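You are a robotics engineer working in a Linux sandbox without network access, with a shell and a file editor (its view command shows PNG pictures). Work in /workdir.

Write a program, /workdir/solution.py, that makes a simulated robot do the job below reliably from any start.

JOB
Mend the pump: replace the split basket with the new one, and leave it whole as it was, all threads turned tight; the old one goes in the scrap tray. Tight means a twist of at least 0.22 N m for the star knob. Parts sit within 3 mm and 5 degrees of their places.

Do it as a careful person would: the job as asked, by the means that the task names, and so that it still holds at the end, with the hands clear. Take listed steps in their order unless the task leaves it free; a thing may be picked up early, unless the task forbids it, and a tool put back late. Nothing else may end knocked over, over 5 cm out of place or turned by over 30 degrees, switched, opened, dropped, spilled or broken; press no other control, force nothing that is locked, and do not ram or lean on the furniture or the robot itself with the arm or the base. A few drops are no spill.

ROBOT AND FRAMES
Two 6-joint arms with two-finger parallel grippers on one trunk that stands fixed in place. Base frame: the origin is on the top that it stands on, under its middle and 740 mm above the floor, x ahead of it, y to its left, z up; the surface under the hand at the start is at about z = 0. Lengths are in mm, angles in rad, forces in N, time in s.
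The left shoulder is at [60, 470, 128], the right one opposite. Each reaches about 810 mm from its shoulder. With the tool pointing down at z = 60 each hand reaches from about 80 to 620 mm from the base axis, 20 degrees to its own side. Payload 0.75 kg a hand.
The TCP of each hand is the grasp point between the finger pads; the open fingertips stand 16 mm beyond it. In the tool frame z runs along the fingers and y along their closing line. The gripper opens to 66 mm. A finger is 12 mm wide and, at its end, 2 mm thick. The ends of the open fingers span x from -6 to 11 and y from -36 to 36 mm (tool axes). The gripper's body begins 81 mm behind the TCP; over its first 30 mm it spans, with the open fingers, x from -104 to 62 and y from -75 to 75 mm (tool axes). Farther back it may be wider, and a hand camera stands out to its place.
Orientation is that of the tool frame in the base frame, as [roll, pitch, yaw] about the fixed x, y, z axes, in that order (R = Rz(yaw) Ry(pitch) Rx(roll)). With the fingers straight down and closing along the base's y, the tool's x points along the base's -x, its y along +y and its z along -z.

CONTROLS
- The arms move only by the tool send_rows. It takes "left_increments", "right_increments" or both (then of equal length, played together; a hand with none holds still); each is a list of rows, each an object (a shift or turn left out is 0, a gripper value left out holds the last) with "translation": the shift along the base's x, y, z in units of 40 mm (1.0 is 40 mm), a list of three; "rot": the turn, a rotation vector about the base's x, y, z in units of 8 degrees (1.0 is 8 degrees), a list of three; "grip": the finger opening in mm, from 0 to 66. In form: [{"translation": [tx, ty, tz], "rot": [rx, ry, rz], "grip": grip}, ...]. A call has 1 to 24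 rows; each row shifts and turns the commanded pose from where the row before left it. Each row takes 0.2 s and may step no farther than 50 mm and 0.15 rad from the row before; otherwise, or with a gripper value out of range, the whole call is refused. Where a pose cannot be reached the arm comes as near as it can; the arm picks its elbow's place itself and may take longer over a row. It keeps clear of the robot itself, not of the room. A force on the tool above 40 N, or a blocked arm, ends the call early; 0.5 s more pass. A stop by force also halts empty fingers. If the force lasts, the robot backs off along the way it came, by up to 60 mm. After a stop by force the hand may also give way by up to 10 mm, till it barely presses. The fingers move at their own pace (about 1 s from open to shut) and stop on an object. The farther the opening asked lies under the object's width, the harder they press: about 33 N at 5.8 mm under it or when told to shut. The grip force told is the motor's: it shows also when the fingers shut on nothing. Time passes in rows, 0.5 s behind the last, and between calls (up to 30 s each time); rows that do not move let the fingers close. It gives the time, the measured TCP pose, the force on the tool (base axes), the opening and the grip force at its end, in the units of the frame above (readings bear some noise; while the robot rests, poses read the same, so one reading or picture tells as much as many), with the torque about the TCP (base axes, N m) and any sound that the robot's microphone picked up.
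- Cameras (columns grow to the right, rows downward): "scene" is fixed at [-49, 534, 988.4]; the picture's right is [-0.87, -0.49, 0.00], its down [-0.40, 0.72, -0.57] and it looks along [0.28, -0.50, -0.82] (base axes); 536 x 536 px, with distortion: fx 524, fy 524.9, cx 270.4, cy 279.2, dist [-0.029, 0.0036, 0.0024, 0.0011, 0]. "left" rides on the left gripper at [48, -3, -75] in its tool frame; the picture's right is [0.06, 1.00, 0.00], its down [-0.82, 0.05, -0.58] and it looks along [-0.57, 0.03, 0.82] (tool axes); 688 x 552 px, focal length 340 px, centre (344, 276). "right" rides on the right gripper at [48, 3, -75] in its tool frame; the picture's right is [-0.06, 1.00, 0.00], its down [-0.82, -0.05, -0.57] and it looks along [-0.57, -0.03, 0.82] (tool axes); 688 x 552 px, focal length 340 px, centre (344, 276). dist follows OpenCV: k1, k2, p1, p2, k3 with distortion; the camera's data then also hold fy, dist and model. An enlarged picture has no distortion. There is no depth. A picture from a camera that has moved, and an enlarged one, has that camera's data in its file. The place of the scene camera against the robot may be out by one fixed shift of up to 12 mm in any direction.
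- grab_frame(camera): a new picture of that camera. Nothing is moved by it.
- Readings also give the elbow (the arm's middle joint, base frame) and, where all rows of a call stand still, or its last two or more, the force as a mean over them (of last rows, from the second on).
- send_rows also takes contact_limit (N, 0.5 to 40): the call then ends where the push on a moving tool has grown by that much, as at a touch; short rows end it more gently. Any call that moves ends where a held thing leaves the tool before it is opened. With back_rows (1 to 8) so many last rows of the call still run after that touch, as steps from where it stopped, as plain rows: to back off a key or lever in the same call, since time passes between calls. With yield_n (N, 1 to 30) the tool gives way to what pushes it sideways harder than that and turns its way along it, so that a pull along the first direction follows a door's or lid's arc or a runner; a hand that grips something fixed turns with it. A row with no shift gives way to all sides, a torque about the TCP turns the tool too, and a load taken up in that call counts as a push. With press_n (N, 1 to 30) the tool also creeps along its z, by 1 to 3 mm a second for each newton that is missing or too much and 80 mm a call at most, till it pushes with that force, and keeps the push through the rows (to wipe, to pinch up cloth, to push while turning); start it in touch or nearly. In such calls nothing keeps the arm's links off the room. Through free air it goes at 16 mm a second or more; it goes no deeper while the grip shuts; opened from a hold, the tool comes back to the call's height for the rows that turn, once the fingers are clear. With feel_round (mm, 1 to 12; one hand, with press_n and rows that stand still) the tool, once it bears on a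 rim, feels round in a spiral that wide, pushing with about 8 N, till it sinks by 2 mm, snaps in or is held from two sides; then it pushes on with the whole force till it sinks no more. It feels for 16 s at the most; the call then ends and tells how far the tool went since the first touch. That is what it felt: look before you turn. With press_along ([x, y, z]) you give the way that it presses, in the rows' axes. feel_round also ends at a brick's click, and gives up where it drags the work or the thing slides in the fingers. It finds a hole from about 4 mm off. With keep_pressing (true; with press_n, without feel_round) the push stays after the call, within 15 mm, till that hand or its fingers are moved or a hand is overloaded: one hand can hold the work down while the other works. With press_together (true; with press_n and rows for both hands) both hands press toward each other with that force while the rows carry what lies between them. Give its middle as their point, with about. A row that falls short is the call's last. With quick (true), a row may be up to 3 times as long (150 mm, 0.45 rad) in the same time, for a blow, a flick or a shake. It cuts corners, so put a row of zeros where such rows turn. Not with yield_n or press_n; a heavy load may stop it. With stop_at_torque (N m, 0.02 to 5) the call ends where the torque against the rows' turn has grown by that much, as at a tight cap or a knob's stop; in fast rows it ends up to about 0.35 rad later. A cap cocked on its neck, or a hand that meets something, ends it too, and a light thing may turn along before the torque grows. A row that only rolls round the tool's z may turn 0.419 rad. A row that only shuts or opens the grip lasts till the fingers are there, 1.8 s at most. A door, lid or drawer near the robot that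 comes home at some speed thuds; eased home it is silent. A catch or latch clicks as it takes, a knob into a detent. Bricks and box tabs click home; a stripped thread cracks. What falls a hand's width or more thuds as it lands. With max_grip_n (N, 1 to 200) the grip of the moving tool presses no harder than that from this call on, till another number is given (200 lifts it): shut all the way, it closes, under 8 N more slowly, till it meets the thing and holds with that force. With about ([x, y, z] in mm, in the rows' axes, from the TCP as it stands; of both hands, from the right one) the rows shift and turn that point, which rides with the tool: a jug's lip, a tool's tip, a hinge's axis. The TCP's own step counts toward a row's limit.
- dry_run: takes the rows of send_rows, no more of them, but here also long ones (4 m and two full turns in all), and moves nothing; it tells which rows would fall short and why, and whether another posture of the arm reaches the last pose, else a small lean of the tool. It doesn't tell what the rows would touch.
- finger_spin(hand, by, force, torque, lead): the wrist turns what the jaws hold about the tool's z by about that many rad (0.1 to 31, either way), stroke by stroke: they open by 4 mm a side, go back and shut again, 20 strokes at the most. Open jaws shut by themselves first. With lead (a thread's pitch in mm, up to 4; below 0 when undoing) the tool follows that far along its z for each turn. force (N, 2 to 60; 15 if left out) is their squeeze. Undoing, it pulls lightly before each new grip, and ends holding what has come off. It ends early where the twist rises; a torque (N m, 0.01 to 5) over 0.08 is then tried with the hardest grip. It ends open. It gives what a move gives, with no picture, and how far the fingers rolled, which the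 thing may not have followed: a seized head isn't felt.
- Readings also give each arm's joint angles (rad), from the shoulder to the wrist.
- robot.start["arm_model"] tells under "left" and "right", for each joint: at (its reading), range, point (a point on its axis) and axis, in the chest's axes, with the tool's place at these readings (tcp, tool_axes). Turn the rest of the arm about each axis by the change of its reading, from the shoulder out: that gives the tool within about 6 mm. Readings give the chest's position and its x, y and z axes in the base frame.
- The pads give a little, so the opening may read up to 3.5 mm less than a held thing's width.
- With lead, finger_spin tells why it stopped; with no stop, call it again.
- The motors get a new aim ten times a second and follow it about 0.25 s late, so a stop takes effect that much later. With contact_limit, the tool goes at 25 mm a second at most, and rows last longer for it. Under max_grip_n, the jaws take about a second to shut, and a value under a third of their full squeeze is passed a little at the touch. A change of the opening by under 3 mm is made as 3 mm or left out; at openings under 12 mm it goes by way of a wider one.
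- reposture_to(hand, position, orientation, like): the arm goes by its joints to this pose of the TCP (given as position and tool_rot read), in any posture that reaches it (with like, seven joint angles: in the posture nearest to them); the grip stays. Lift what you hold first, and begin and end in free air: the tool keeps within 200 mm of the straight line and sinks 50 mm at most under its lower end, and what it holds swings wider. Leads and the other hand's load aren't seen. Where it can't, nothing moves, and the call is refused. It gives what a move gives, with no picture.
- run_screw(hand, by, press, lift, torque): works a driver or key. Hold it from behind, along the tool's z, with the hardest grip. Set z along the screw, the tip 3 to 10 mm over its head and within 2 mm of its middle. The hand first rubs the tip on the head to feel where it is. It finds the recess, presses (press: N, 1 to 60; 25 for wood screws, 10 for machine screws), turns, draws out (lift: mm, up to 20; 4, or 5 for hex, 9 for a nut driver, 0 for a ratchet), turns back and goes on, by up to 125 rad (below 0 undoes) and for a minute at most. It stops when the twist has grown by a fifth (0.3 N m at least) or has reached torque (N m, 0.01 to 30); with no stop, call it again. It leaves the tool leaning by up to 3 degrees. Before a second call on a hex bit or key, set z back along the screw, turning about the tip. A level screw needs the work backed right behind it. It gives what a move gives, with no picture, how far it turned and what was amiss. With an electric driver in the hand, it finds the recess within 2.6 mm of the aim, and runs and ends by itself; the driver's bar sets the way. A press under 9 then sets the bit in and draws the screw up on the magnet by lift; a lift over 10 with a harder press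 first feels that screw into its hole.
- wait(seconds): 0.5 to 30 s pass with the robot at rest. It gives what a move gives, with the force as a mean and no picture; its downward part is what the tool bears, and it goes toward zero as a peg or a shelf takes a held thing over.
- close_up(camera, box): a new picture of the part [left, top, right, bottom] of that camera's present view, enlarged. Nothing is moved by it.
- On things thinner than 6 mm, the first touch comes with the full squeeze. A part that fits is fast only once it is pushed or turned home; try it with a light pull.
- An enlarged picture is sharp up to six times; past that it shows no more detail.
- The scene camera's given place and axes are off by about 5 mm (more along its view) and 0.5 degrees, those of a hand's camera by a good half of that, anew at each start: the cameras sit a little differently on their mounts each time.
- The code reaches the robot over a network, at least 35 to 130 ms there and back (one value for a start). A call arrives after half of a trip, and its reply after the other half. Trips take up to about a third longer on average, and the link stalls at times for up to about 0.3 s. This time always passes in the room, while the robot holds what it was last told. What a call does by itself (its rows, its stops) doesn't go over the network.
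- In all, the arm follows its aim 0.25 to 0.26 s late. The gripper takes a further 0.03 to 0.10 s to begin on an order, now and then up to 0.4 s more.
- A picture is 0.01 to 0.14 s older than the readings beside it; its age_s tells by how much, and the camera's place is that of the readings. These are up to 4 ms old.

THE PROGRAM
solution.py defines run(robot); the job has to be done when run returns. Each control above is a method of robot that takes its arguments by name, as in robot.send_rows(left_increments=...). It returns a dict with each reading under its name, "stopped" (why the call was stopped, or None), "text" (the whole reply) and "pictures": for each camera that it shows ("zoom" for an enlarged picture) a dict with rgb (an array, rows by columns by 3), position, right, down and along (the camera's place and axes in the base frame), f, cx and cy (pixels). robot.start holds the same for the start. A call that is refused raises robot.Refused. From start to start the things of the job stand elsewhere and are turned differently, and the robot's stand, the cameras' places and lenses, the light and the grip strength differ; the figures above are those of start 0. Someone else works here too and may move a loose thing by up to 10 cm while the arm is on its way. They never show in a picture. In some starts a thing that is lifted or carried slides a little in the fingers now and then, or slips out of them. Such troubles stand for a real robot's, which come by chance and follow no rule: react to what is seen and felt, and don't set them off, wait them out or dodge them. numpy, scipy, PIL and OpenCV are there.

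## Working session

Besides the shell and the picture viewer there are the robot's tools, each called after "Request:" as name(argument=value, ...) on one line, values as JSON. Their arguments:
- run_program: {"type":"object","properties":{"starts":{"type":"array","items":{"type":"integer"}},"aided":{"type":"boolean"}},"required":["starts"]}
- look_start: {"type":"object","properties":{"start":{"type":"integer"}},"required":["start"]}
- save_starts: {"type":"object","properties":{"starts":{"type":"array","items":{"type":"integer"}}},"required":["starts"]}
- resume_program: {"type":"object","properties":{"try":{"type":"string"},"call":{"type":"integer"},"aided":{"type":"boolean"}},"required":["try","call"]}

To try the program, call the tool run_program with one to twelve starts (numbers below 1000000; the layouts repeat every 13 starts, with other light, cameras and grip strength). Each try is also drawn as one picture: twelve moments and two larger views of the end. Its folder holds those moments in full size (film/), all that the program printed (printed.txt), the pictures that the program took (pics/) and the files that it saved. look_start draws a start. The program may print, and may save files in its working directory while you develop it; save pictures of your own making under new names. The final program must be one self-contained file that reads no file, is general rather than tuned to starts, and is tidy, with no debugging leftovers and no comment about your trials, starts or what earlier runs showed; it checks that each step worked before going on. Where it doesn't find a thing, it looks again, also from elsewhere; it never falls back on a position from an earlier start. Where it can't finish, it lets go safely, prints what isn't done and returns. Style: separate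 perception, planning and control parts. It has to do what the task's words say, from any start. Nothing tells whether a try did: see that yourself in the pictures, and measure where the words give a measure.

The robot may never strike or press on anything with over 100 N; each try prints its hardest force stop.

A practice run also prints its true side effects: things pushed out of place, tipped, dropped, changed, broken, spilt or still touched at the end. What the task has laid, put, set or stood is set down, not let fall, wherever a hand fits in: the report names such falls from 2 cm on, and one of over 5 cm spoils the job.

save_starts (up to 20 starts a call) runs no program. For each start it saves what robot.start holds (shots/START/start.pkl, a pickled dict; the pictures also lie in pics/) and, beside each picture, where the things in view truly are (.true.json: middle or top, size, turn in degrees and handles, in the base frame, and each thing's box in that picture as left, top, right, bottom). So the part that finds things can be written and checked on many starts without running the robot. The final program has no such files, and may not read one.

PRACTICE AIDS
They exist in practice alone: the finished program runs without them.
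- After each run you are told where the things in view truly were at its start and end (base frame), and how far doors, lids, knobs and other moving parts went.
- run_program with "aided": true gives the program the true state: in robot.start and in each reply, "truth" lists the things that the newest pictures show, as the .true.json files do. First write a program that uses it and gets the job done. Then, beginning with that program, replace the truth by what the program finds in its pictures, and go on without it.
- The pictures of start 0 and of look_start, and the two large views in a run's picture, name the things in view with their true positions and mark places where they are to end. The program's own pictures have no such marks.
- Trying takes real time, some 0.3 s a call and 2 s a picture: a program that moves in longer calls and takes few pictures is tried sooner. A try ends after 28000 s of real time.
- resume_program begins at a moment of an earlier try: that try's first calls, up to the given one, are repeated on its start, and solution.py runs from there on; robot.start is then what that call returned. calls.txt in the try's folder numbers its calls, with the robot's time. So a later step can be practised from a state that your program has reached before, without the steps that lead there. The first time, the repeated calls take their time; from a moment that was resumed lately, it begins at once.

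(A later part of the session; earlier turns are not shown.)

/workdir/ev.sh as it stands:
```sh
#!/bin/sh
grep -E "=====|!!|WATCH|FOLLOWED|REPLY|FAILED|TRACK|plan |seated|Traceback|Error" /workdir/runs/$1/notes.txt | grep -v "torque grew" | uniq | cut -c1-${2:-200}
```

```bash
cd /workdir
grep -v "swept\|  ->" runs/021_start15/notes.txt | cut -c1-200 | awk '$1>=388 && $1<=408'; echo; grep -v "swept\|  ->" runs/021_start15/notes.txt | cut -c1-200 | awk '$1>=185 && $1<=250'
```

```text
 390      match right (1.5, 0.5) 0.95/223 [-0.4  0.1 -0.1 -0.  -0.   0. ] pic 79
 390    pump [ 391.1  -81.     0.  -143.7    0. ] true [([412.0, -482.0, 26.0], -165.0, 0)] [([325.0, -123.0, 117.0], -144.0, 0)]
 390    # find new basket
 392      match right (12.0, 5.0) 0.96/159 [ 4.5 -4.9 -0.   0.  -0.  -0.4] pic 80
 392    new basket believed [ 272.  -365.4   63.    88.7    0. ] true [([263.0, -365.0, 64.0], 88.0, 0)]
 392    plan right tilt 20 cost 31 None
 392    # take right
 392     # reach right
 395        match right (4.0, 2.0) 0.88/128 [-0.1 -0.   0.   0.3  0.   0.3] pic 81
 395      new basket believed [ 271.9 -366.1   63.    89.     0. ] true [([263.0, -365.0, 64.0], 88.0, 0)]
 395      settled p [ 271.2 -378.3  156.4] [-0.6 -0.9  2.9 -0.6 -0.6 -0.1] F [0.0, -0.1, -0.3] tw 0.01 w 25.1 0.1
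 397      settled p [ 271.7 -366.3  119.7] [-0.2 -0.8 -0.9 -0.2  0.2  0.1] F [-0.2, 0.2, -1.4] tw 0.01 w 25.1 0.1
 398     clasp p [ 271.8 -366.2  119.9]  F [-0.3, -0.1, -0.8] tw -0.01 w 8.0 31.9
 399     lifted p [ 273.  -367.5  181.8]  F [-0.6, -0.7, -0.8] tw -0.03 w 8.0 32.4
 400      fit part 0.85/82 [-0.2  1.8 -0.5  0.9  0.1 -0.1] pic 82
 400     held new basket [ 273.3 -366.4  124.7   89.     1. ] true [([265.0, -366.0, 125.0], 88.0, 0)] hold [ 38.7  -0.2 113.7]
 401          REPLY send_rows ['stopped in row 6 (right hand): the held thing left the tool; the commanded pose is now the measured one']
 401       !! Mishap send stopped in row 6 (right hand): the held thing left the tool; the commanded pose is now the measured one
 401   # EMPTY HAND
 406     WATCH new basket [ 263. -365.   64.] -> [ 217. -367.   46.] 113.0 82
 407   # TRACK new basket
 407    # find new basket

 186      settled p [343.2 -14.6 253.1] [-0.   0.3 -0.4  0.1 -0.1 -0.3] F [-1.4, -2.8, -2.4] tw -0.00 w 55.9 0.2
 187      stroke -1.13 -> 1.12 False z227.9 p [342.7 -14.7 253.2]  F [-1.0, -0.9, 0.3] tw -0.10 w 38.8 6.9
 189      settled p [343.7 -14.1 253.1] [ 0.5  0.8 -0.6  0.2 -0.4  0. ] F [2.7, 3.8, 2.7] tw -0.01 w 55.5 0.1
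 190      stroke -1.13 -> 1.12 False z228.1 p [342.8 -14.7 251.1]  F [0.4, 1.8, 0.7] tw -0.09 w 38.4 5.9
 193      settled p [342.7 -15.3 253.2] [-0.5 -0.4 -0.7 -0.1  0.1 -0.2] F [-2.5, -4.1, -3.6] tw 0.01 w 55.1 0.2
 194        WATCH star knob [341. -14. 237.] -> [339. -13. 243.] -78.0 0
 194      stroke -1.13 -> 1.12 False z228.3 p [342.8 -15.1 254.7]  F [-1.9, -4.4, -0.5] tw -0.11 w 38.8 7.9
 196      settled p [343.2 -15.5 254.9] [ 0.  -0.6  0.7 -0.2 -0.2  0.2] F [-2.5, -3.7, -2.9] tw 0.02 w 55.9 0.0
 197      stroke -1.13 -> 1.12 False z228.6 p [342.5 -14.4 254.8]  F [2.6, 3.5, 0.4] tw -0.09 w 38.8 7.7
 199      settled p [343.2 -14.2 253.6] [-0.   0.7 -0.7  0.1 -0.1 -0.1] F [3.7, 4.6, 2.9] tw 0.00 w 55.9 0.2
 200      stroke -1.13 -> 1.12 False z228.8 p [342.9 -15.1 246.8]  F [-3.8, -6.3, -9.3] tw -0.14 w 36.1 7.2
 202       fit part 0.87/83 [-1.2  0.5 -0.3  0.  -0.  19.6] pic 36
 202      star knob believed [342.8 -13.1 242.2 162.5   0. ] true [([338.0, -13.0, 243.0], 41.0, 0), ([152.0, -17.0, 15.0], -89.0, 0)]
 203      settled p [342.6 -13.2 256.7] [ 0.5  1.1  2.1  0.5 -0.   0.3] F [1.9, 2.6, 1.7] tw -0.01 w 55.1 0.1
 204      stroke -1.13 -> 1.12 False z229.0 p [341.5 -13.4 256.3]  F [0.7, 1.5, -0.4] tw -0.08 w 38.8 8.1
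 206      settled p [341.4 -15.1 255.4] [-0.6 -0.8  0.6 -0.2  0.1  0.1] F [-2.8, -4.1, -4.0] tw 0.03 w 55.9 0.0
 207      stroke -1.13 -> 1.13 False z229.2 p [341.4 -14.5 257.1]  F [-2.8, -2.9, 0.3] tw -0.11 w 38.8 7.7
 208      settled p [342.5 -14.2 256.2] [ 0.4  0.1  1.2 -0.1 -0.2  0.7] F [2.0, 1.9, 1.4] tw 0.01 w 55.9 0.0
 209      stroke -1.13 -> 1.11 False z229.5 p [341.7 -14.2 255.4]  F [-0.8, 1.1, -0.2] tw -0.06 w 38.8 7.6
 211      settled p [341.3 -14.7 253.6] [-0.7 -0.4 -1.7 -0.3  0.3  0.2] F [-2.6, -3.2, -3.3] tw 0.00 w 55.5 0.1
 212      stroke -1.13 -> 1.12 False z229.7 p [341.7 -14.3 254.3]  F [-1.8, -3.5, -4.4] tw -0.05 w 38.4 7.5
 214      settled p [342.8 -13.3 253.7] [ 0.7  1.  -1.8  0.2  0.2 -0. ] F [4.0, 3.9, 2.3] tw -0.00 w 55.5 0.0
 215      stroke -1.13 -> 1.12 False z229.9 p [341.3 -14.7 248.2]  F [1.3, 2.4, -3.7] tw -0.13 w 36.1 6.6
 217      settled p [342.9 -14.6 256. ] [ 0.8 -0.3  0.3 -0.1  0.1  0.2] F [-2.3, -2.4, -2.4] tw 0.01 w 55.1 0.1
 218      stroke -1.13 -> 1.12 False z230.1 p [339.7 -12.1 259.1]  F [-0.3, 2.8, 3.1] tw -0.13 w 38.8 9.8
 220      settled p [341.6 -14.2 255.4] [-0.5  0.1 -0.5 -0.1 -0.1  0.2] F [-0.4, 0.3, 0.2] tw 0.01 w 55.9 0.1
 221      stroke -1.13 -> 1.12 False z230.4 p [340.1 -13.  255.5]  F [2.6, 5.7, 7.0] tw -0.08 w 38.8 6.0
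 223      settled p [341.5 -14.9 258.3] [-0.6 -0.6  2.1 -0.1 -0.3  0. ] F [-3.1, -3.6, -3.5] tw 0.03 w 55.5 0.1
 224      stroke -1.13 -> 1.12 False z230.5 p [339.9 -13.4 258.3]  F [-1.1, 0.1, 0.7] tw -0.10 w 39.1 8.0
 226      settled p [343.3 -14.6 257.9] [ 1.2 -0.3  1.6  0.2  0.1 -0.1] F [1.2, 2.4, 1.3] tw 0.00 w 55.9 0.1
 227      stroke -1.13 -> 1.13 False z230.5 p [340.  -11.8 258.9]  F [-3.4, -1.8, -0.8] tw -0.01 w 38.8 6.8
 229       fit part 0.88/85 [ -1.6   0.5  -0.1   0.   -0.  -35.3] pic 37
 229       !! Mishap centre_on the pump has shifted
 229   # EMPTY HAND
 231   # TRACK star knob
 231    # find pump
 233      match right (1.5, 0.5) 0.83/277 [-5.2  3.8  0.2  0.1  0.1  1.2] pic 38
 233    pump [ 392.1  -81.4    0.  -143.9    0. ] true [([385.0, -81.0, 184.0], -144.0, 0)] [([325.0, -123.0, 117.0], -144.0, 0)]
 235      match right (1.5, 0.5) 0.80/154 [-0.   0.4  0.2  0.  -0.   0.4] pic 39
 235     fit part 0.88/89 [ 4.6 -1.1 -0.3  0.4 -0.2 -2.1] pic 39
 235    on pump True
 235   star knob believed [341.8 -12.6 243.6 -15.8   0.5] true [([336.0, -13.0, 245.0], -136.0, 0), ([152.0, -17.0, 15.0], -89.0, 0)]
 236    plan right tilt 16 cost 42 None
 236    # find pump
 238      match right (1.5, 0.5) 0.89/281 [-0.  -0.  -0.   0.  -0.  -0.1] pic 41
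 238    pump [ 391.9  -81.2    0.  -143.7    0. ] true [([385.0, -81.0, 184.0], -144.0, 0)] [([325.0, -123.0, 117.0], -144.0, 0)]
 238    plan right tilt 16 cost 42 None
 238    # take right
 238     # reach right
 241        match right (1.5, 0.5) 0.92/182 [-0.5  0.5 -0.2  0.1  0.1  0.3] pic 42
 241       fit part 0.90/87 [ 0.1 -0.1 -0.  -0.1 -0.1  0. ] pic 42
 241      star knob believed [341.6 -12.8 243.6 -15.6   0.4] true [([336.0, -13.0, 245.0], -136.0, 0), ([152.0, -17.0, 15.0], -89.0, 0)]
 241      settled p [334.  -21.4 293.6] [-1.7  1.   4.1  0.2 -0.1  0. ] F [0.3, -0.3, 0.1] tw -0.03 w 55.9 0.0
 244      settled p [340.7 -13.7 253.9] [-0.2  0.3 -2.  -0.2 -0.  -0.2] F [0.6, 2.0, 0.3] tw -0.01 w 55.9 0.1
 244     # unscrew right
 245      settled p [340.8 -13.7 254.2] [-0.1  0.3 -1.7 -0.4 -0.3  0.5] F [1.1, 0.7, 0.0] tw 0.00 w 55.9 0.0
 246        WATCH star knob [339. -13. 243.] -> [333. -11. 248.] -76.0 18
 246      stroke -1.10 -> 1.07 False z230.3 p [337.  -11.6 255.9]  F [-3.2, -1.2, 2.0] tw -0.03 w 37.2 18.8
 247       WATCH star knob [152. -17.  15.] -> [237.  53.  15.] -23.0 180
 247          REPLY send_rows ['heard: thud']
 248      settled p [340.7 -13.8 256.1] [-0.3  0.1  0.   0.1  0.  -0.2] F [-1.1, -1.0, -0.9] tw -0.01 w 55.5 0.0
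 249       !! Mishap stroke the fingers missed the star knob
 249   # EMPTY HAND
```

```bash
cd /workdir && grep -v "swept\|  ->" runs/021_start21/notes.txt | cut -c1-200 | awk '$1>=526 && $1<=586'
```

```text
 526     clasp p [100.6  98.8  27.5]  F [-0.9, 1.8, -0.4] tw 0.02 w 37.5 25.8
 527     lifted p [101.   98.7  67.2]  F [0.0, 0.2, -1.2] tw 0.00 w 37.5 25.7
 528      fit part 0.88/57 [ 0.2  0.2  0.2  0.1  0.3 -0.1] pic 107
 528     held star knob [100.2  98.2  53.4 -68.9   0.4] true [([-99.0, 134.0, 15.0], -45.0, 0), ([102.0, 95.0, 54.0], -69.0, 0)] hold [ 8.6 -0.1 25.9]
 531    # fit_on left
 532      fit part 0.90/58 [ 0.7 -0.4 -1.7  0.1 -1.3  0.7] pic 109
 532     held star knob [339.5   2.5 260.7  17.1   1.4] true [([-99.0, 134.0, 15.0], -45.0, 0), ([344.0, 2.0, 262.0], 17.0, 1)] hold [ 8.5  0.3 27.7]
 532      match left (1.5, 0.5) 0.95/147 [ 0.4 -1.1 -0.3  0.  -0.   0. ] pic 109
 532     settled p [338.6   4.  276.3] [-2.1  0.  -0.  -0.3 -1.4  0.6] F [-1.2, 1.9, -1.2] tw 0.01 w 37.5 25.9
 534      fit part 0.88/58 [ 0.1  0.1  0.   0.3 -0.3  0.2] pic 110
 534     held star knob [341.    3.4 253.7  16.7   0.3] true [([-99.0, 134.0, 15.0], -45.0, 0), ([345.0, 3.0, 255.0], 17.0, 0)] hold [ 8.5  0.5 27.7]
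 534      match left (1.5, 0.5) 0.96/139 [ 0.3 -0.1 -0.2  0.  -0.  -0. ] pic 110
 539     settled p [340.6   4.3 267.1] [-0.3  0.4  1.5 -0.2 -0.  -0.1] F [3.7, -4.7, 2.7] tw -0.01 w 37.5 26.3
 543     lowered 0.3 p [340.9   4.2 259.8] [-0.   0.4  0.3 -0.8 -0.6  0.1] F [0.7, -1.8, 4.2] tw 0.01 w 37.5 26.3
 544     stroke 0.50 -> 0.49 False z230.4 p [337.4   2.7 261.9]  F [-1.3, 0.2, 4.2] tw 0.09 w 37.5 26.2
 546      clasp p [337.1   2.7 262.4]  F [2.5, -4.3, 2.3] tw 0.03 w 38.1 6.0
 548       fit part 0.56/61 [ 1.   0.8  3.6  1.9 -3.7 -0. ] pic 111
 548      held star knob [338.7   2.6 254.4 -11.6   4.1] true [([-99.0, 134.0, 15.0], -45.0, 0), ([343.0, 2.0, 255.0], -11.0, 10)] hold [ 8.8 -1.5 26.9]
 549     comes_off True
 550     settled p [340.1   2.8 269.1] [-0.1 -0.6  0.  -0.1  0.   0. ] F [3.9, -4.5, 3.2] tw 0.04 w 37.5 24.2
 552      fit part 0.90/58 [ 1.6  0.5 -0.5  1.8 -4.6  0.9] pic 112
 552     held star knob [341.3   2.5 246.1  17.4   4.7] true [([-99.0, 134.0, 15.0], -45.0, 0), ([345.0, 2.0, 247.0], 18.0, 6)] hold [ 8.6  0.1 27.6]
 552      match left (1.5, 0.5) 0.93/127 [ 0.4 -0.2  0.1 -0.   0.   0. ] pic 112
 554     settled p [340.9   3.6 266.2] [-0.4 -0.3  0.8 -0.3 -0.1 -0. ] F [1.7, -2.7, 1.3] tw 0.05 w 37.5 24.2
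 558     lowered 0.0 p [341.    4.8 259.4] [-0.4  1.  -0.  -0.9 -0.5  0.1] F [1.2, -1.4, 4.1] tw 0.02 w 37.5 24.2
 559     stroke 0.50 -> 0.49 False z230.4 p [337.8   3.4 261.4]  F [-3.4, 2.1, 3.9] tw 0.06 w 37.5 24.8
 561      clasp p [337.4   3.6 263.3]  F [1.8, -3.2, 1.7] tw -0.00 w 38.1 5.3
 563       fit part 0.54/61 [ 0.6  1.9  4.3  2.8 -2.9 -0.3] pic 113
 563      held star knob [338.7   3.5 255.2 -11.9   4. ] true [([-99.0, 134.0, 15.0], -45.0, 0), ([343.0, 3.0, 256.0], -10.0, 10)] hold [ 8.5 -1.8 27.1]
 564     comes_off True
 565     settled p [338.9   3.4 265.1] [-1.  -0.3 -4.4  0.5  0.4 -0.1] F [-0.5, 1.7, -2.3] tw 0.00 w 37.5 24.5
 567      fit part 0.93/58 [ 1.3  1.2 -0.   2.5 -4.8  1.9] pic 114
 567     held star knob [341.7   2.8 247.4  18.2   5.4] true [([-99.0, 134.0, 15.0], -45.0, 0), ([346.0, 2.0, 248.0], 18.0, 6)] hold [ 8.9 -0.2 27.2]
 567      match left (1.5, 0.5) 0.92/128 [ 0.1 -0.1 -0.1 -0.   0.  -0.1] pic 114
 573     settled p [340.7   3.2 264.1] [-0.5  1.  -1.1  0.2  0.2 -0.1] F [-3.1, 5.7, -3.3] tw 0.01 w 37.5 24.5
 576     lowered 1.6 p [341.4   2.8 260.7] [ 0.2  0.6  1.6 -0.7 -0.6  0.3] F [-2.2, 1.8, -1.7] tw -0.02 w 37.5 24.1
 577     stroke 0.50 -> 0.49 False z230.4 p [338.1   1.8 261.6]  F [-5.0, 3.8, -2.0] tw 0.01 w 37.5 24.6
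 579      clasp p [338.1   1.6 261.4]  F [-2.0, 2.6, -1.2] tw 0.02 w 38.1 6.1
 581       fit part 0.44/63 [ 0.2  0.1  2.6 -2.5 -1.8 -3.1] pic 115
 581      held star knob [339.6   3.1 250.9 -11.8   0.1] true [([-99.0, 134.0, 15.0], -45.0, 0), ([345.0, 1.0, 255.0], -10.0, 13)] hold [10.8 -3.6 29.4]
 584          REPLY send_rows ['heard: thud']
 584     comes_off False
 584     # screw left
 585       WATCH star knob [-99. 134.  15.] -> [ -90.  726. -723.] 57.0 170
 585          REPLY send_rows ['heard: thud, thud']
 586       fit part 0.36/73 [ 0.7  1.8 -1.5  0.   0.   4.5] pic 116
 586       !! Mishap centre_on the star knob is not where it was
 586   # EMPTY HAND
```

```bash
cd /workdir && ls && wc -l src/*.py && cat mk.sh ev.sh
```

```text
dev
ev.sh
last.sh
mk.sh
pics
runs
shots
solution.py
src
start0
tools
   90 src/a_geom.py
  150 src/b_shape.py
   76 src/c_parts.py
  210 src/d_view.py
   34 src/e_hand.py
  110 src/e_scan.py
   53 src/f_error.py
   55 src/f_world.py
   89 src/g_kin.py
  290 src/h_plan.py
  278 src/k_arm.py
  365 src/m_hand.py
  158 src/n_scout.py
  140 src/z_main.py
 2098 total
#!/bin/sh
cd /workdir; cat src/*.py dev/x.py "$@" > solution.py
#!/bin/sh
grep -E "=====|!!|WATCH|FOLLOWED|REPLY|FAILED|TRACK|plan |seated|Traceback|Error" /workdir/runs/$1/notes.txt | grep -v "torque grew" | uniq | cut -c1-${2:-200}
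```

```bash
cd /workdir && cat src/m_hand.py
```

```text
# =============================================================================
# Control: what one hand does with its camera and its fingers
# =============================================================================

NUDGED, MOVED, GUESSED = (1.5, 0.5), (12.0, 5.0), (25.0, 6.0)   # how far a thing may be off: mm, degrees
FIRM, STRONG, MEDIUM, LIGHT, FAINT = 200, 20, 12, 8, 4          # grips, N
SNUG, TIGHT = 0.14, 0.42                                        # twists on a knob, N m


def fit_part(view, kind, frame, doubt, pivot, others=(), radius=15):
    """Fit a part whose pose is roughly known; a knob may be turned any way."""
    turns = (0, -20, 20) if kind is STAR_KNOB else (0,)
    return best_of([search_shape(view, kind.shape, frame @ upright(0, 0, 0, turn * DEG), doubt, pivot, others, radius)
                    for turn in turns])


class Hand:
    def __init__(self, arm, world, planner):
        self.arm, self.side, self.world, self.planner = arm, arm.side, world, planner
        self.part = self.hold = None    # what is held, and its pose in the tool's frame

    # --- going ---

    def points(self):
        """Points on the hand and its load, in the tool's frame."""
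        load = [] if self.part is None else [transform(self.hold, self.part.kind.shape.skin())]
        return np.vstack([hand_points(self.arm.opening)] + load)

    def way_to(self, goal):
        return self.planner.route(self.side, self.arm.tool, goal, self.points(), self.world.things() + ROBOT)

    def travel(self, goal):
        """Go to a pose, clear of everything."""
        route = self.way_to(goal)
        if not route:
            raise Mishap(f"the {self.side} hand has no clear way")
        self.arm.sweep(route)

    def rest(self, swing=0.0):
        goal = self.planner.rest_pose(self.side, swing)
        if length(difference(goal, self.arm.tool) * [1, 1, 1, 200, 200, 200]) > 45:
            self.travel(goal)

    def look_at(self, point, distance):
        for goal in self.planner.look_poses(self.side, point, distance):
            route = self.way_to(goal)
            if route:
                self.arm.sweep(route)
                return self.view()
        raise Mishap(f"the {self.side} hand can't get a look")

    # --- seeing ---

    def view(self):
        """A new picture, from which the hold of a held part is corrected."""
        view = self.arm.view()
        if self.part is not None:
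            self.see_hold(view)
        return view

    def see_hold(self, view):
        tool, kind = self.arm.tool, self.part.kind
        if self.arm.opening < kind.width - 6:
            raise Mishap(f"the {self.part.name} slipped out of the fingers")
        axes = np.kron(np.eye(2), tool[:3, :3])
        doubt = axes @ spread(3, 0.5, 3, 1, 4, 1) @ axes.T
        if kind is STAR_KNOB:
            doubt += spread(0, 0, 0, 2, 2, 12)
        fit = fit_part(view, kind, tool @ self.hold, doubt, transform(tool @ self.hold, UP * kind.handle), radius=30)
        if fit.is_good(0.5):
            self.hold = inverse(tool) @ fit.frame
        return fit.is_good(0.5)

    def in_the_way(self, part=None):
        """What may hide a loose part, or else the pump, as (shape, frame) pairs."""
        things = self.world.loose() if part is None else self.world.things(part)
        held = [] if self.part is None else [(self.part.kind.shape, self.arm.tool @ self.hold)]
        return [(things, np.eye(4))] + held

    def see_pump(self, view, drifts=(NUDGED,), guess=None, but=None):
        """Correct the pump's place; tells whether the picture shows it."""
        for drift in drifts:
            frame = self.arm.locate(view, self.world.pump_shape(but), self.world.pump if guess is None else guess,
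                                    drift, self.in_the_way())
            if frame is not None:
                self.world.pump = frame
                return True
        return False

    def see_loose(self, view, part, drift=MOVED, guess=None):
        """Correct the place of a part on the table; tells whether the picture shows it."""
        frame = self.arm.locate(view, part.kind.shape, part.frame if guess is None else guess, drift, self.in_the_way(part))
        if frame is not None:
            part.frame = frame
        return frame is not None

    def see_mount(self, view, part, doubt):
        """Correct where a part sits on the pump; tells whether the picture shows it."""
        frame = self.world.frame_of(part)
        others = [(self.world.pump_shape(part), self.world.pump)]
        fit = fit_part(view, part.kind, frame, doubt, transform(frame, UP * part.kind.handle), others)
        if fit.is_good(0.55):
            part.mount = inverse(self.world.pump) @ fit.frame
        return fit.is_good(0.55)

    def see_closely(self, part):
        """Correct the place of a part that is under the hand."""
        view = self.view()
        if part.mount is None:
            seen = self.see_loose(view, part, (4.0, 2.0))
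        else:
            self.see_pump(view)
            seen = self.see_mount(view, part, spread(1.5, 1.5, 1, 0.3, 0.3, 12 if part.kind is STAR_KNOB else 1))
        if not seen:
            raise Mishap(f"the {part.name} is not where it was")

    # --- taking ---

    def reach(self, part, hold):
        """Put the open fingers round a part; gives the tool's axes there."""
        arm, world, kind = self.arm, self.world, part.kind
        grasp = world.frame_of(part) @ inverse(hold)
        arm.grip(opening_for(kind))
        self.travel(backed(grasp))
        self.see_closely(part)
        frame = world.frame_of(part)
        grasp = frame @ inverse(hold) if kind.flat else grasp_of(kind, frame, grasp[:3, :3])
        arm.settle(backed(grasp), 3.0, tries=2)
        arm.glide(grasp, 8)
        if arm.tool[2, 3] > grasp[2, 3] + 6:
            raise Mishap(f"the fingers met something at the {part.name}")
        arm.settle(grasp, 1.0, pad_of(kind), tries=4)
        return grasp[:3, :3]

    def clasp(self, part, force):
        """Shut the fingers on a part; gives the hold."""
        hold = inverse(self.arm.tool) @ self.world.frame_of(part)
        if abs(self.arm.grip(0, force) - part.kind.width) > 4.5:
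            raise Mishap(f"the fingers missed the {part.name}")
        return shifted(hold, (0, -transform(hold, UP * part.kind.handle)[1], 0))

    def adopt(self, part, hold):
        self.part, self.hold, self.arm.load = part, hold, part.kind.weight
        part.frame, part.mount, part.tight = None, None, False

    def lift(self, height, guarded):
        """Draw the held part straight up; where guarded, bit by bit, letting go if it is caught."""
        arm, name = self.arm, self.part.name
        start = arm.tool
        for rise in (7, 16, 28) if guarded else ():
            arm.glide(shifted(start, UP * rise), 5, free=False)
            if arm.tool[2, 3] < start[2, 3] + rise - 9:
                arm.glide(start, 5, free=False)
                self.let_go()
                raise Mishap(f"the {name} is caught")
        arm.glide(shifted(start, UP * height), 10)

    def take(self, part, hold):
        on_pump = part.mount is not None
        axes = self.reach(part, hold)
        if on_pump and part.kind is STAR_KNOB:
            self.unscrew(part, axes)
        else:
            self.adopt(part, self.clasp(part, FIRM))
        self.lift(lift_for(part, on_pump), on_pump and part.kind is not STAR_KNOB)
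        self.view()

    def come_clear(self, part):
        """Get away from the work on a part after a mishap, with the part if it is still held."""
        arm = self.arm
        if self.part is not None and arm.grip(0, FIRM) < part.kind.width - 6:
            self.let_go()
        if self.part is None:
            arm.grip(opening_for(part.kind))
            if arm.tool[2, 3] < 300:
                self.withdraw()
            return
        frame = arm.tool @ self.hold
        on_pump = length((frame - self.world.pump @ part.seat)[:2, 3]) < 40
        rise = (part.seat[2, 3] if on_pump else 0.0) + lift_for(part, on_pump) - frame[2, 3]
        if rise > 5:
            self.lift(rise, on_pump and rise > 28)
        self.view()

    # --- putting ---

    def over(self, frame, height):
        """The tool pose that holds the part so high over frame."""
        return shifted(frame, UP * height) @ inverse(self.hold)

    def height_over(self, frame):
        return (self.arm.tool @ self.hold)[2, 3] - frame[2, 3]

    def lower(self, frame, beyond):
        """Lower the held part toward frame, and up to beyond mm past it, till it bears; gives its height over frame."""
        height = aim = self.height_over(frame)
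        while aim > -beyond and height - aim < 4 + np.clip(height - 1, 0, 3):
            aim = min(aim, height + 2) - 3
            self.arm.glide(self.over(frame, aim), 4, free=False)
            height = self.height_over(frame)
        return height

    def let_go(self):
        """Open the fingers; gives where the part was."""
        frame, part = self.arm.tool @ self.hold, self.part
        self.arm.relax()
        self.arm.grip(opening_for(part.kind))
        self.part, self.hold, self.arm.load, part.trail = None, None, 0.0, frame[:3, 3]
        return frame

    def withdraw(self):
        self.arm.glide(backed(self.arm.tool))

    def hover(self, frame, on_pump):
        """Carry the held part to over its place."""
        self.travel(self.over(frame, lift_for(self.part, on_pump) + (0 if on_pump else frame[2, 3])))

    def set_down(self, frame):
        """Stand the held part on the table or in the tray."""
        part = self.part
        self.view()
        self.arm.glide(self.over(frame, 12))
        if self.lower(frame, 22) > 10:
            raise Mishap(f"something is in the way of the {part.name}")
        part.frame = levelled(self.let_go(), frame[2, 3])
        self.withdraw()
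        self.see_closely(part)

    def fit_on(self, frame):
        """Put the held part on the pump."""
        arm, world, part, kind = self.arm, self.world, self.part, self.part.kind
        mount = shifted(inverse(world.pump) @ frame, UP * THREAD * (kind is STAR_KNOB))
        self.see_pump(self.view(), (NUDGED, MOVED))
        for offset in ((0, 0), (0, 0), (1, 0), (-1, 0), (0, 1), (0, -1), (1, 1), (-1, -1), (1, -1), (-1, 1)):
            arm.settle(self.over(world.pump @ mount, self.height_over(world.pump @ mount)), 3.0, tries=1)
            arm.glide(self.over(world.pump @ mount, kind.entry + 5), 8)
            self.see_pump(self.view())
            frame = world.pump @ shifted(mount, np.r_[offset, 0] * 1.5 * kind.play)
            arm.settle(self.over(frame, kind.entry + 3), 0.7 * kind.play, self.hold[:3, 3])
            axes = arm.tool[:3, :3]
            if self.lower(frame, 8) < min(4.0, 0.6 * kind.entry) and (kind is not STAR_KNOB or self.takes_thread(mount)):
                break
        else:
            raise Mishap(f"the {part.name} does not go into its place")
        if kind is STAR_KNOB:
            self.screw(part, axes)
        else:
            self.let_go()
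            part.mount = mount
        self.withdraw()

    def resume_screwing(self, knob, hold):
        """Go on with a knob that is on its stud; if it isn't on the thread, it is left in the hand."""
        axes = self.reach(knob, hold)
        if self.comes_off(knob):
            self.lift(lift_for(knob, True), False)
        else:
            self.screw(knob, axes)
            self.withdraw()

    # --- knobs ---

    def regrip(self, knob, axes, roll, look):
        """Let go of a knob and bring the open fingers round to a roll from axes."""
        arm = self.arm
        arm.roll(roll - bearing(axes.T @ arm.tool[:3, 0]), grip=opening_for(STAR_KNOB))
        if look:
            self.centre_on(knob)
        arm.settle(grasp_of(STAR_KNOB, self.world.frame_of(knob), axes @ turn_z(roll)), 1.3, tries=2)

    def centre_on(self, knob):
        """Correct a knob's place from between the fingers; its height only where the count of its turns is clearly wrong."""
        height = knob.mount[2, 3]
        if not self.see_mount(self.view(), knob, spread(1.5, 1.5, 2, 0.1, 0.1, 12)):
            raise Mishap("the star knob is not where it was")
        if length(knob.mount[:2, 3] - knob.seat[:2, 3]) > 4:
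            raise Mishap("the pump has shifted")
        if abs(knob.mount[2, 3] - height) < 2.5:
            knob.mount = levelled(knob.mount, height)

    def stroke(self, knob, angle, force, limit, pace=0.41):
        """Grip a knob and turn it by angle, clockwise from above, or till the twist has grown by limit.

        Gives the angle turned and whether the twist ended that.
        """
        arm, before = self.arm, self.arm.q[5]
        stiff = arm.roll(angle, pace, grip=0, max_grip_n=force, stop_at_torque=limit)
        if abs(arm.opening - STAR_KNOB.width) > 4.5:
            raise Mishap("the fingers missed the star knob")
        angle = arm.q[5] - before
        height = np.clip(knob.mount[2, 3] - angle * PITCH / TURN, KNOB_Z, KNOB_Z + THREAD)
        knob.mount = levelled(knob.mount @ upright(0, 0, 0, -angle), height)
        return abs(angle), stiff

    def unscrew(self, knob, axes):
        """Turn a knob off its stud; ends holding it."""
        swing = swing_for(axes)
        due, turned, looked = (KNOB_Z + THREAD - knob.mount[2, 3]) / PITCH * TURN / -axes[2, 2] + 0.8, 0.0, 0.0
        while turned < 2.5 * THREAD / PITCH * TURN:
            look = turned - looked > 1.5 * TURN
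            looked = turned if look else looked
            self.regrip(knob, axes, swing, look)
            last = turned + swing >= due
            angle, stiff = self.stroke(knob, -swing if last else -2 * swing, *((STRONG, 2.0) if turned < 2 else (LIGHT, SNUG)))
            turned += max(angle, 0.5)
            if (last or stiff) and self.comes_off(knob):
                return
            due = max(due, turned + 1.5 * last)
        raise Mishap("the star knob does not come off")

    def comes_off(self, knob):
        """Draw a knob up with a grip too faint to lift the pump; tells whether it has come along."""
        arm, mount = self.arm, knob.mount
        start = arm.tool
        self.adopt(knob, self.clasp(knob, FAINT))
        arm.glide(shifted(start, UP * 8), 4, free=False)
        if self.see_hold(arm.view()) and self.height_over(self.world.pump @ mount) > 4.5:
            arm.grip(0, FIRM)
            return True
        arm.glide(start, 4, free=False)
        self.let_go()
        knob.mount = mount
        return False

    def takes_thread(self, mount):
        """Start the held knob, which is pressed on its stud, on the thread; where it doesn't take, it is held over it."""
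        knob, self.part = self.part, None
        knob.mount = mount
        self.stroke(knob, 0.5, FIRM, TIGHT, 0.2)
        self.arm.relax()
        return not self.comes_off(knob)

    def screw(self, knob, axes):
        """Turn a knob down its thread and tighten it."""
        swing, turned, looked = swing_for(axes), 0.0, -math.inf
        while turned < 1.6 * THREAD / PITCH * TURN:
            look = turned - looked > 1.5 * TURN
            looked = turned if look else looked
            self.regrip(knob, axes, -swing, look)
            angle, stiff = self.stroke(knob, 2 * swing, MEDIUM, SNUG)
            turned += max(angle, 0.5)
            if stiff:
                self.tighten(knob, axes, swing)
            if knob.tight:
                return
        raise Mishap("the star knob does not go tight")

    def tighten(self, knob, axes, swing):
        """Turn a knob slowly till it takes the twist that is due; gives up if it still runs freely."""
        arm, span = self.arm, min(swing, 0.6)
        for _ in range(4):
            self.regrip(knob, axes, -span, True)
            arm.grip(0, FIRM)
            twists = []
            for _ in range(round(1.3 * span / 0.04)):
                arm.roll(0.04)
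                twists.append(arm.twist)
                if len(twists) > 1 and min(twists[-2:]) > TIGHT:
                    arm.grip(opening_for(STAR_KNOB))
                    knob.tight = True
                    return
                if len(twists) > 5 and max(twists[-3:]) < SNUG:
                    return
```

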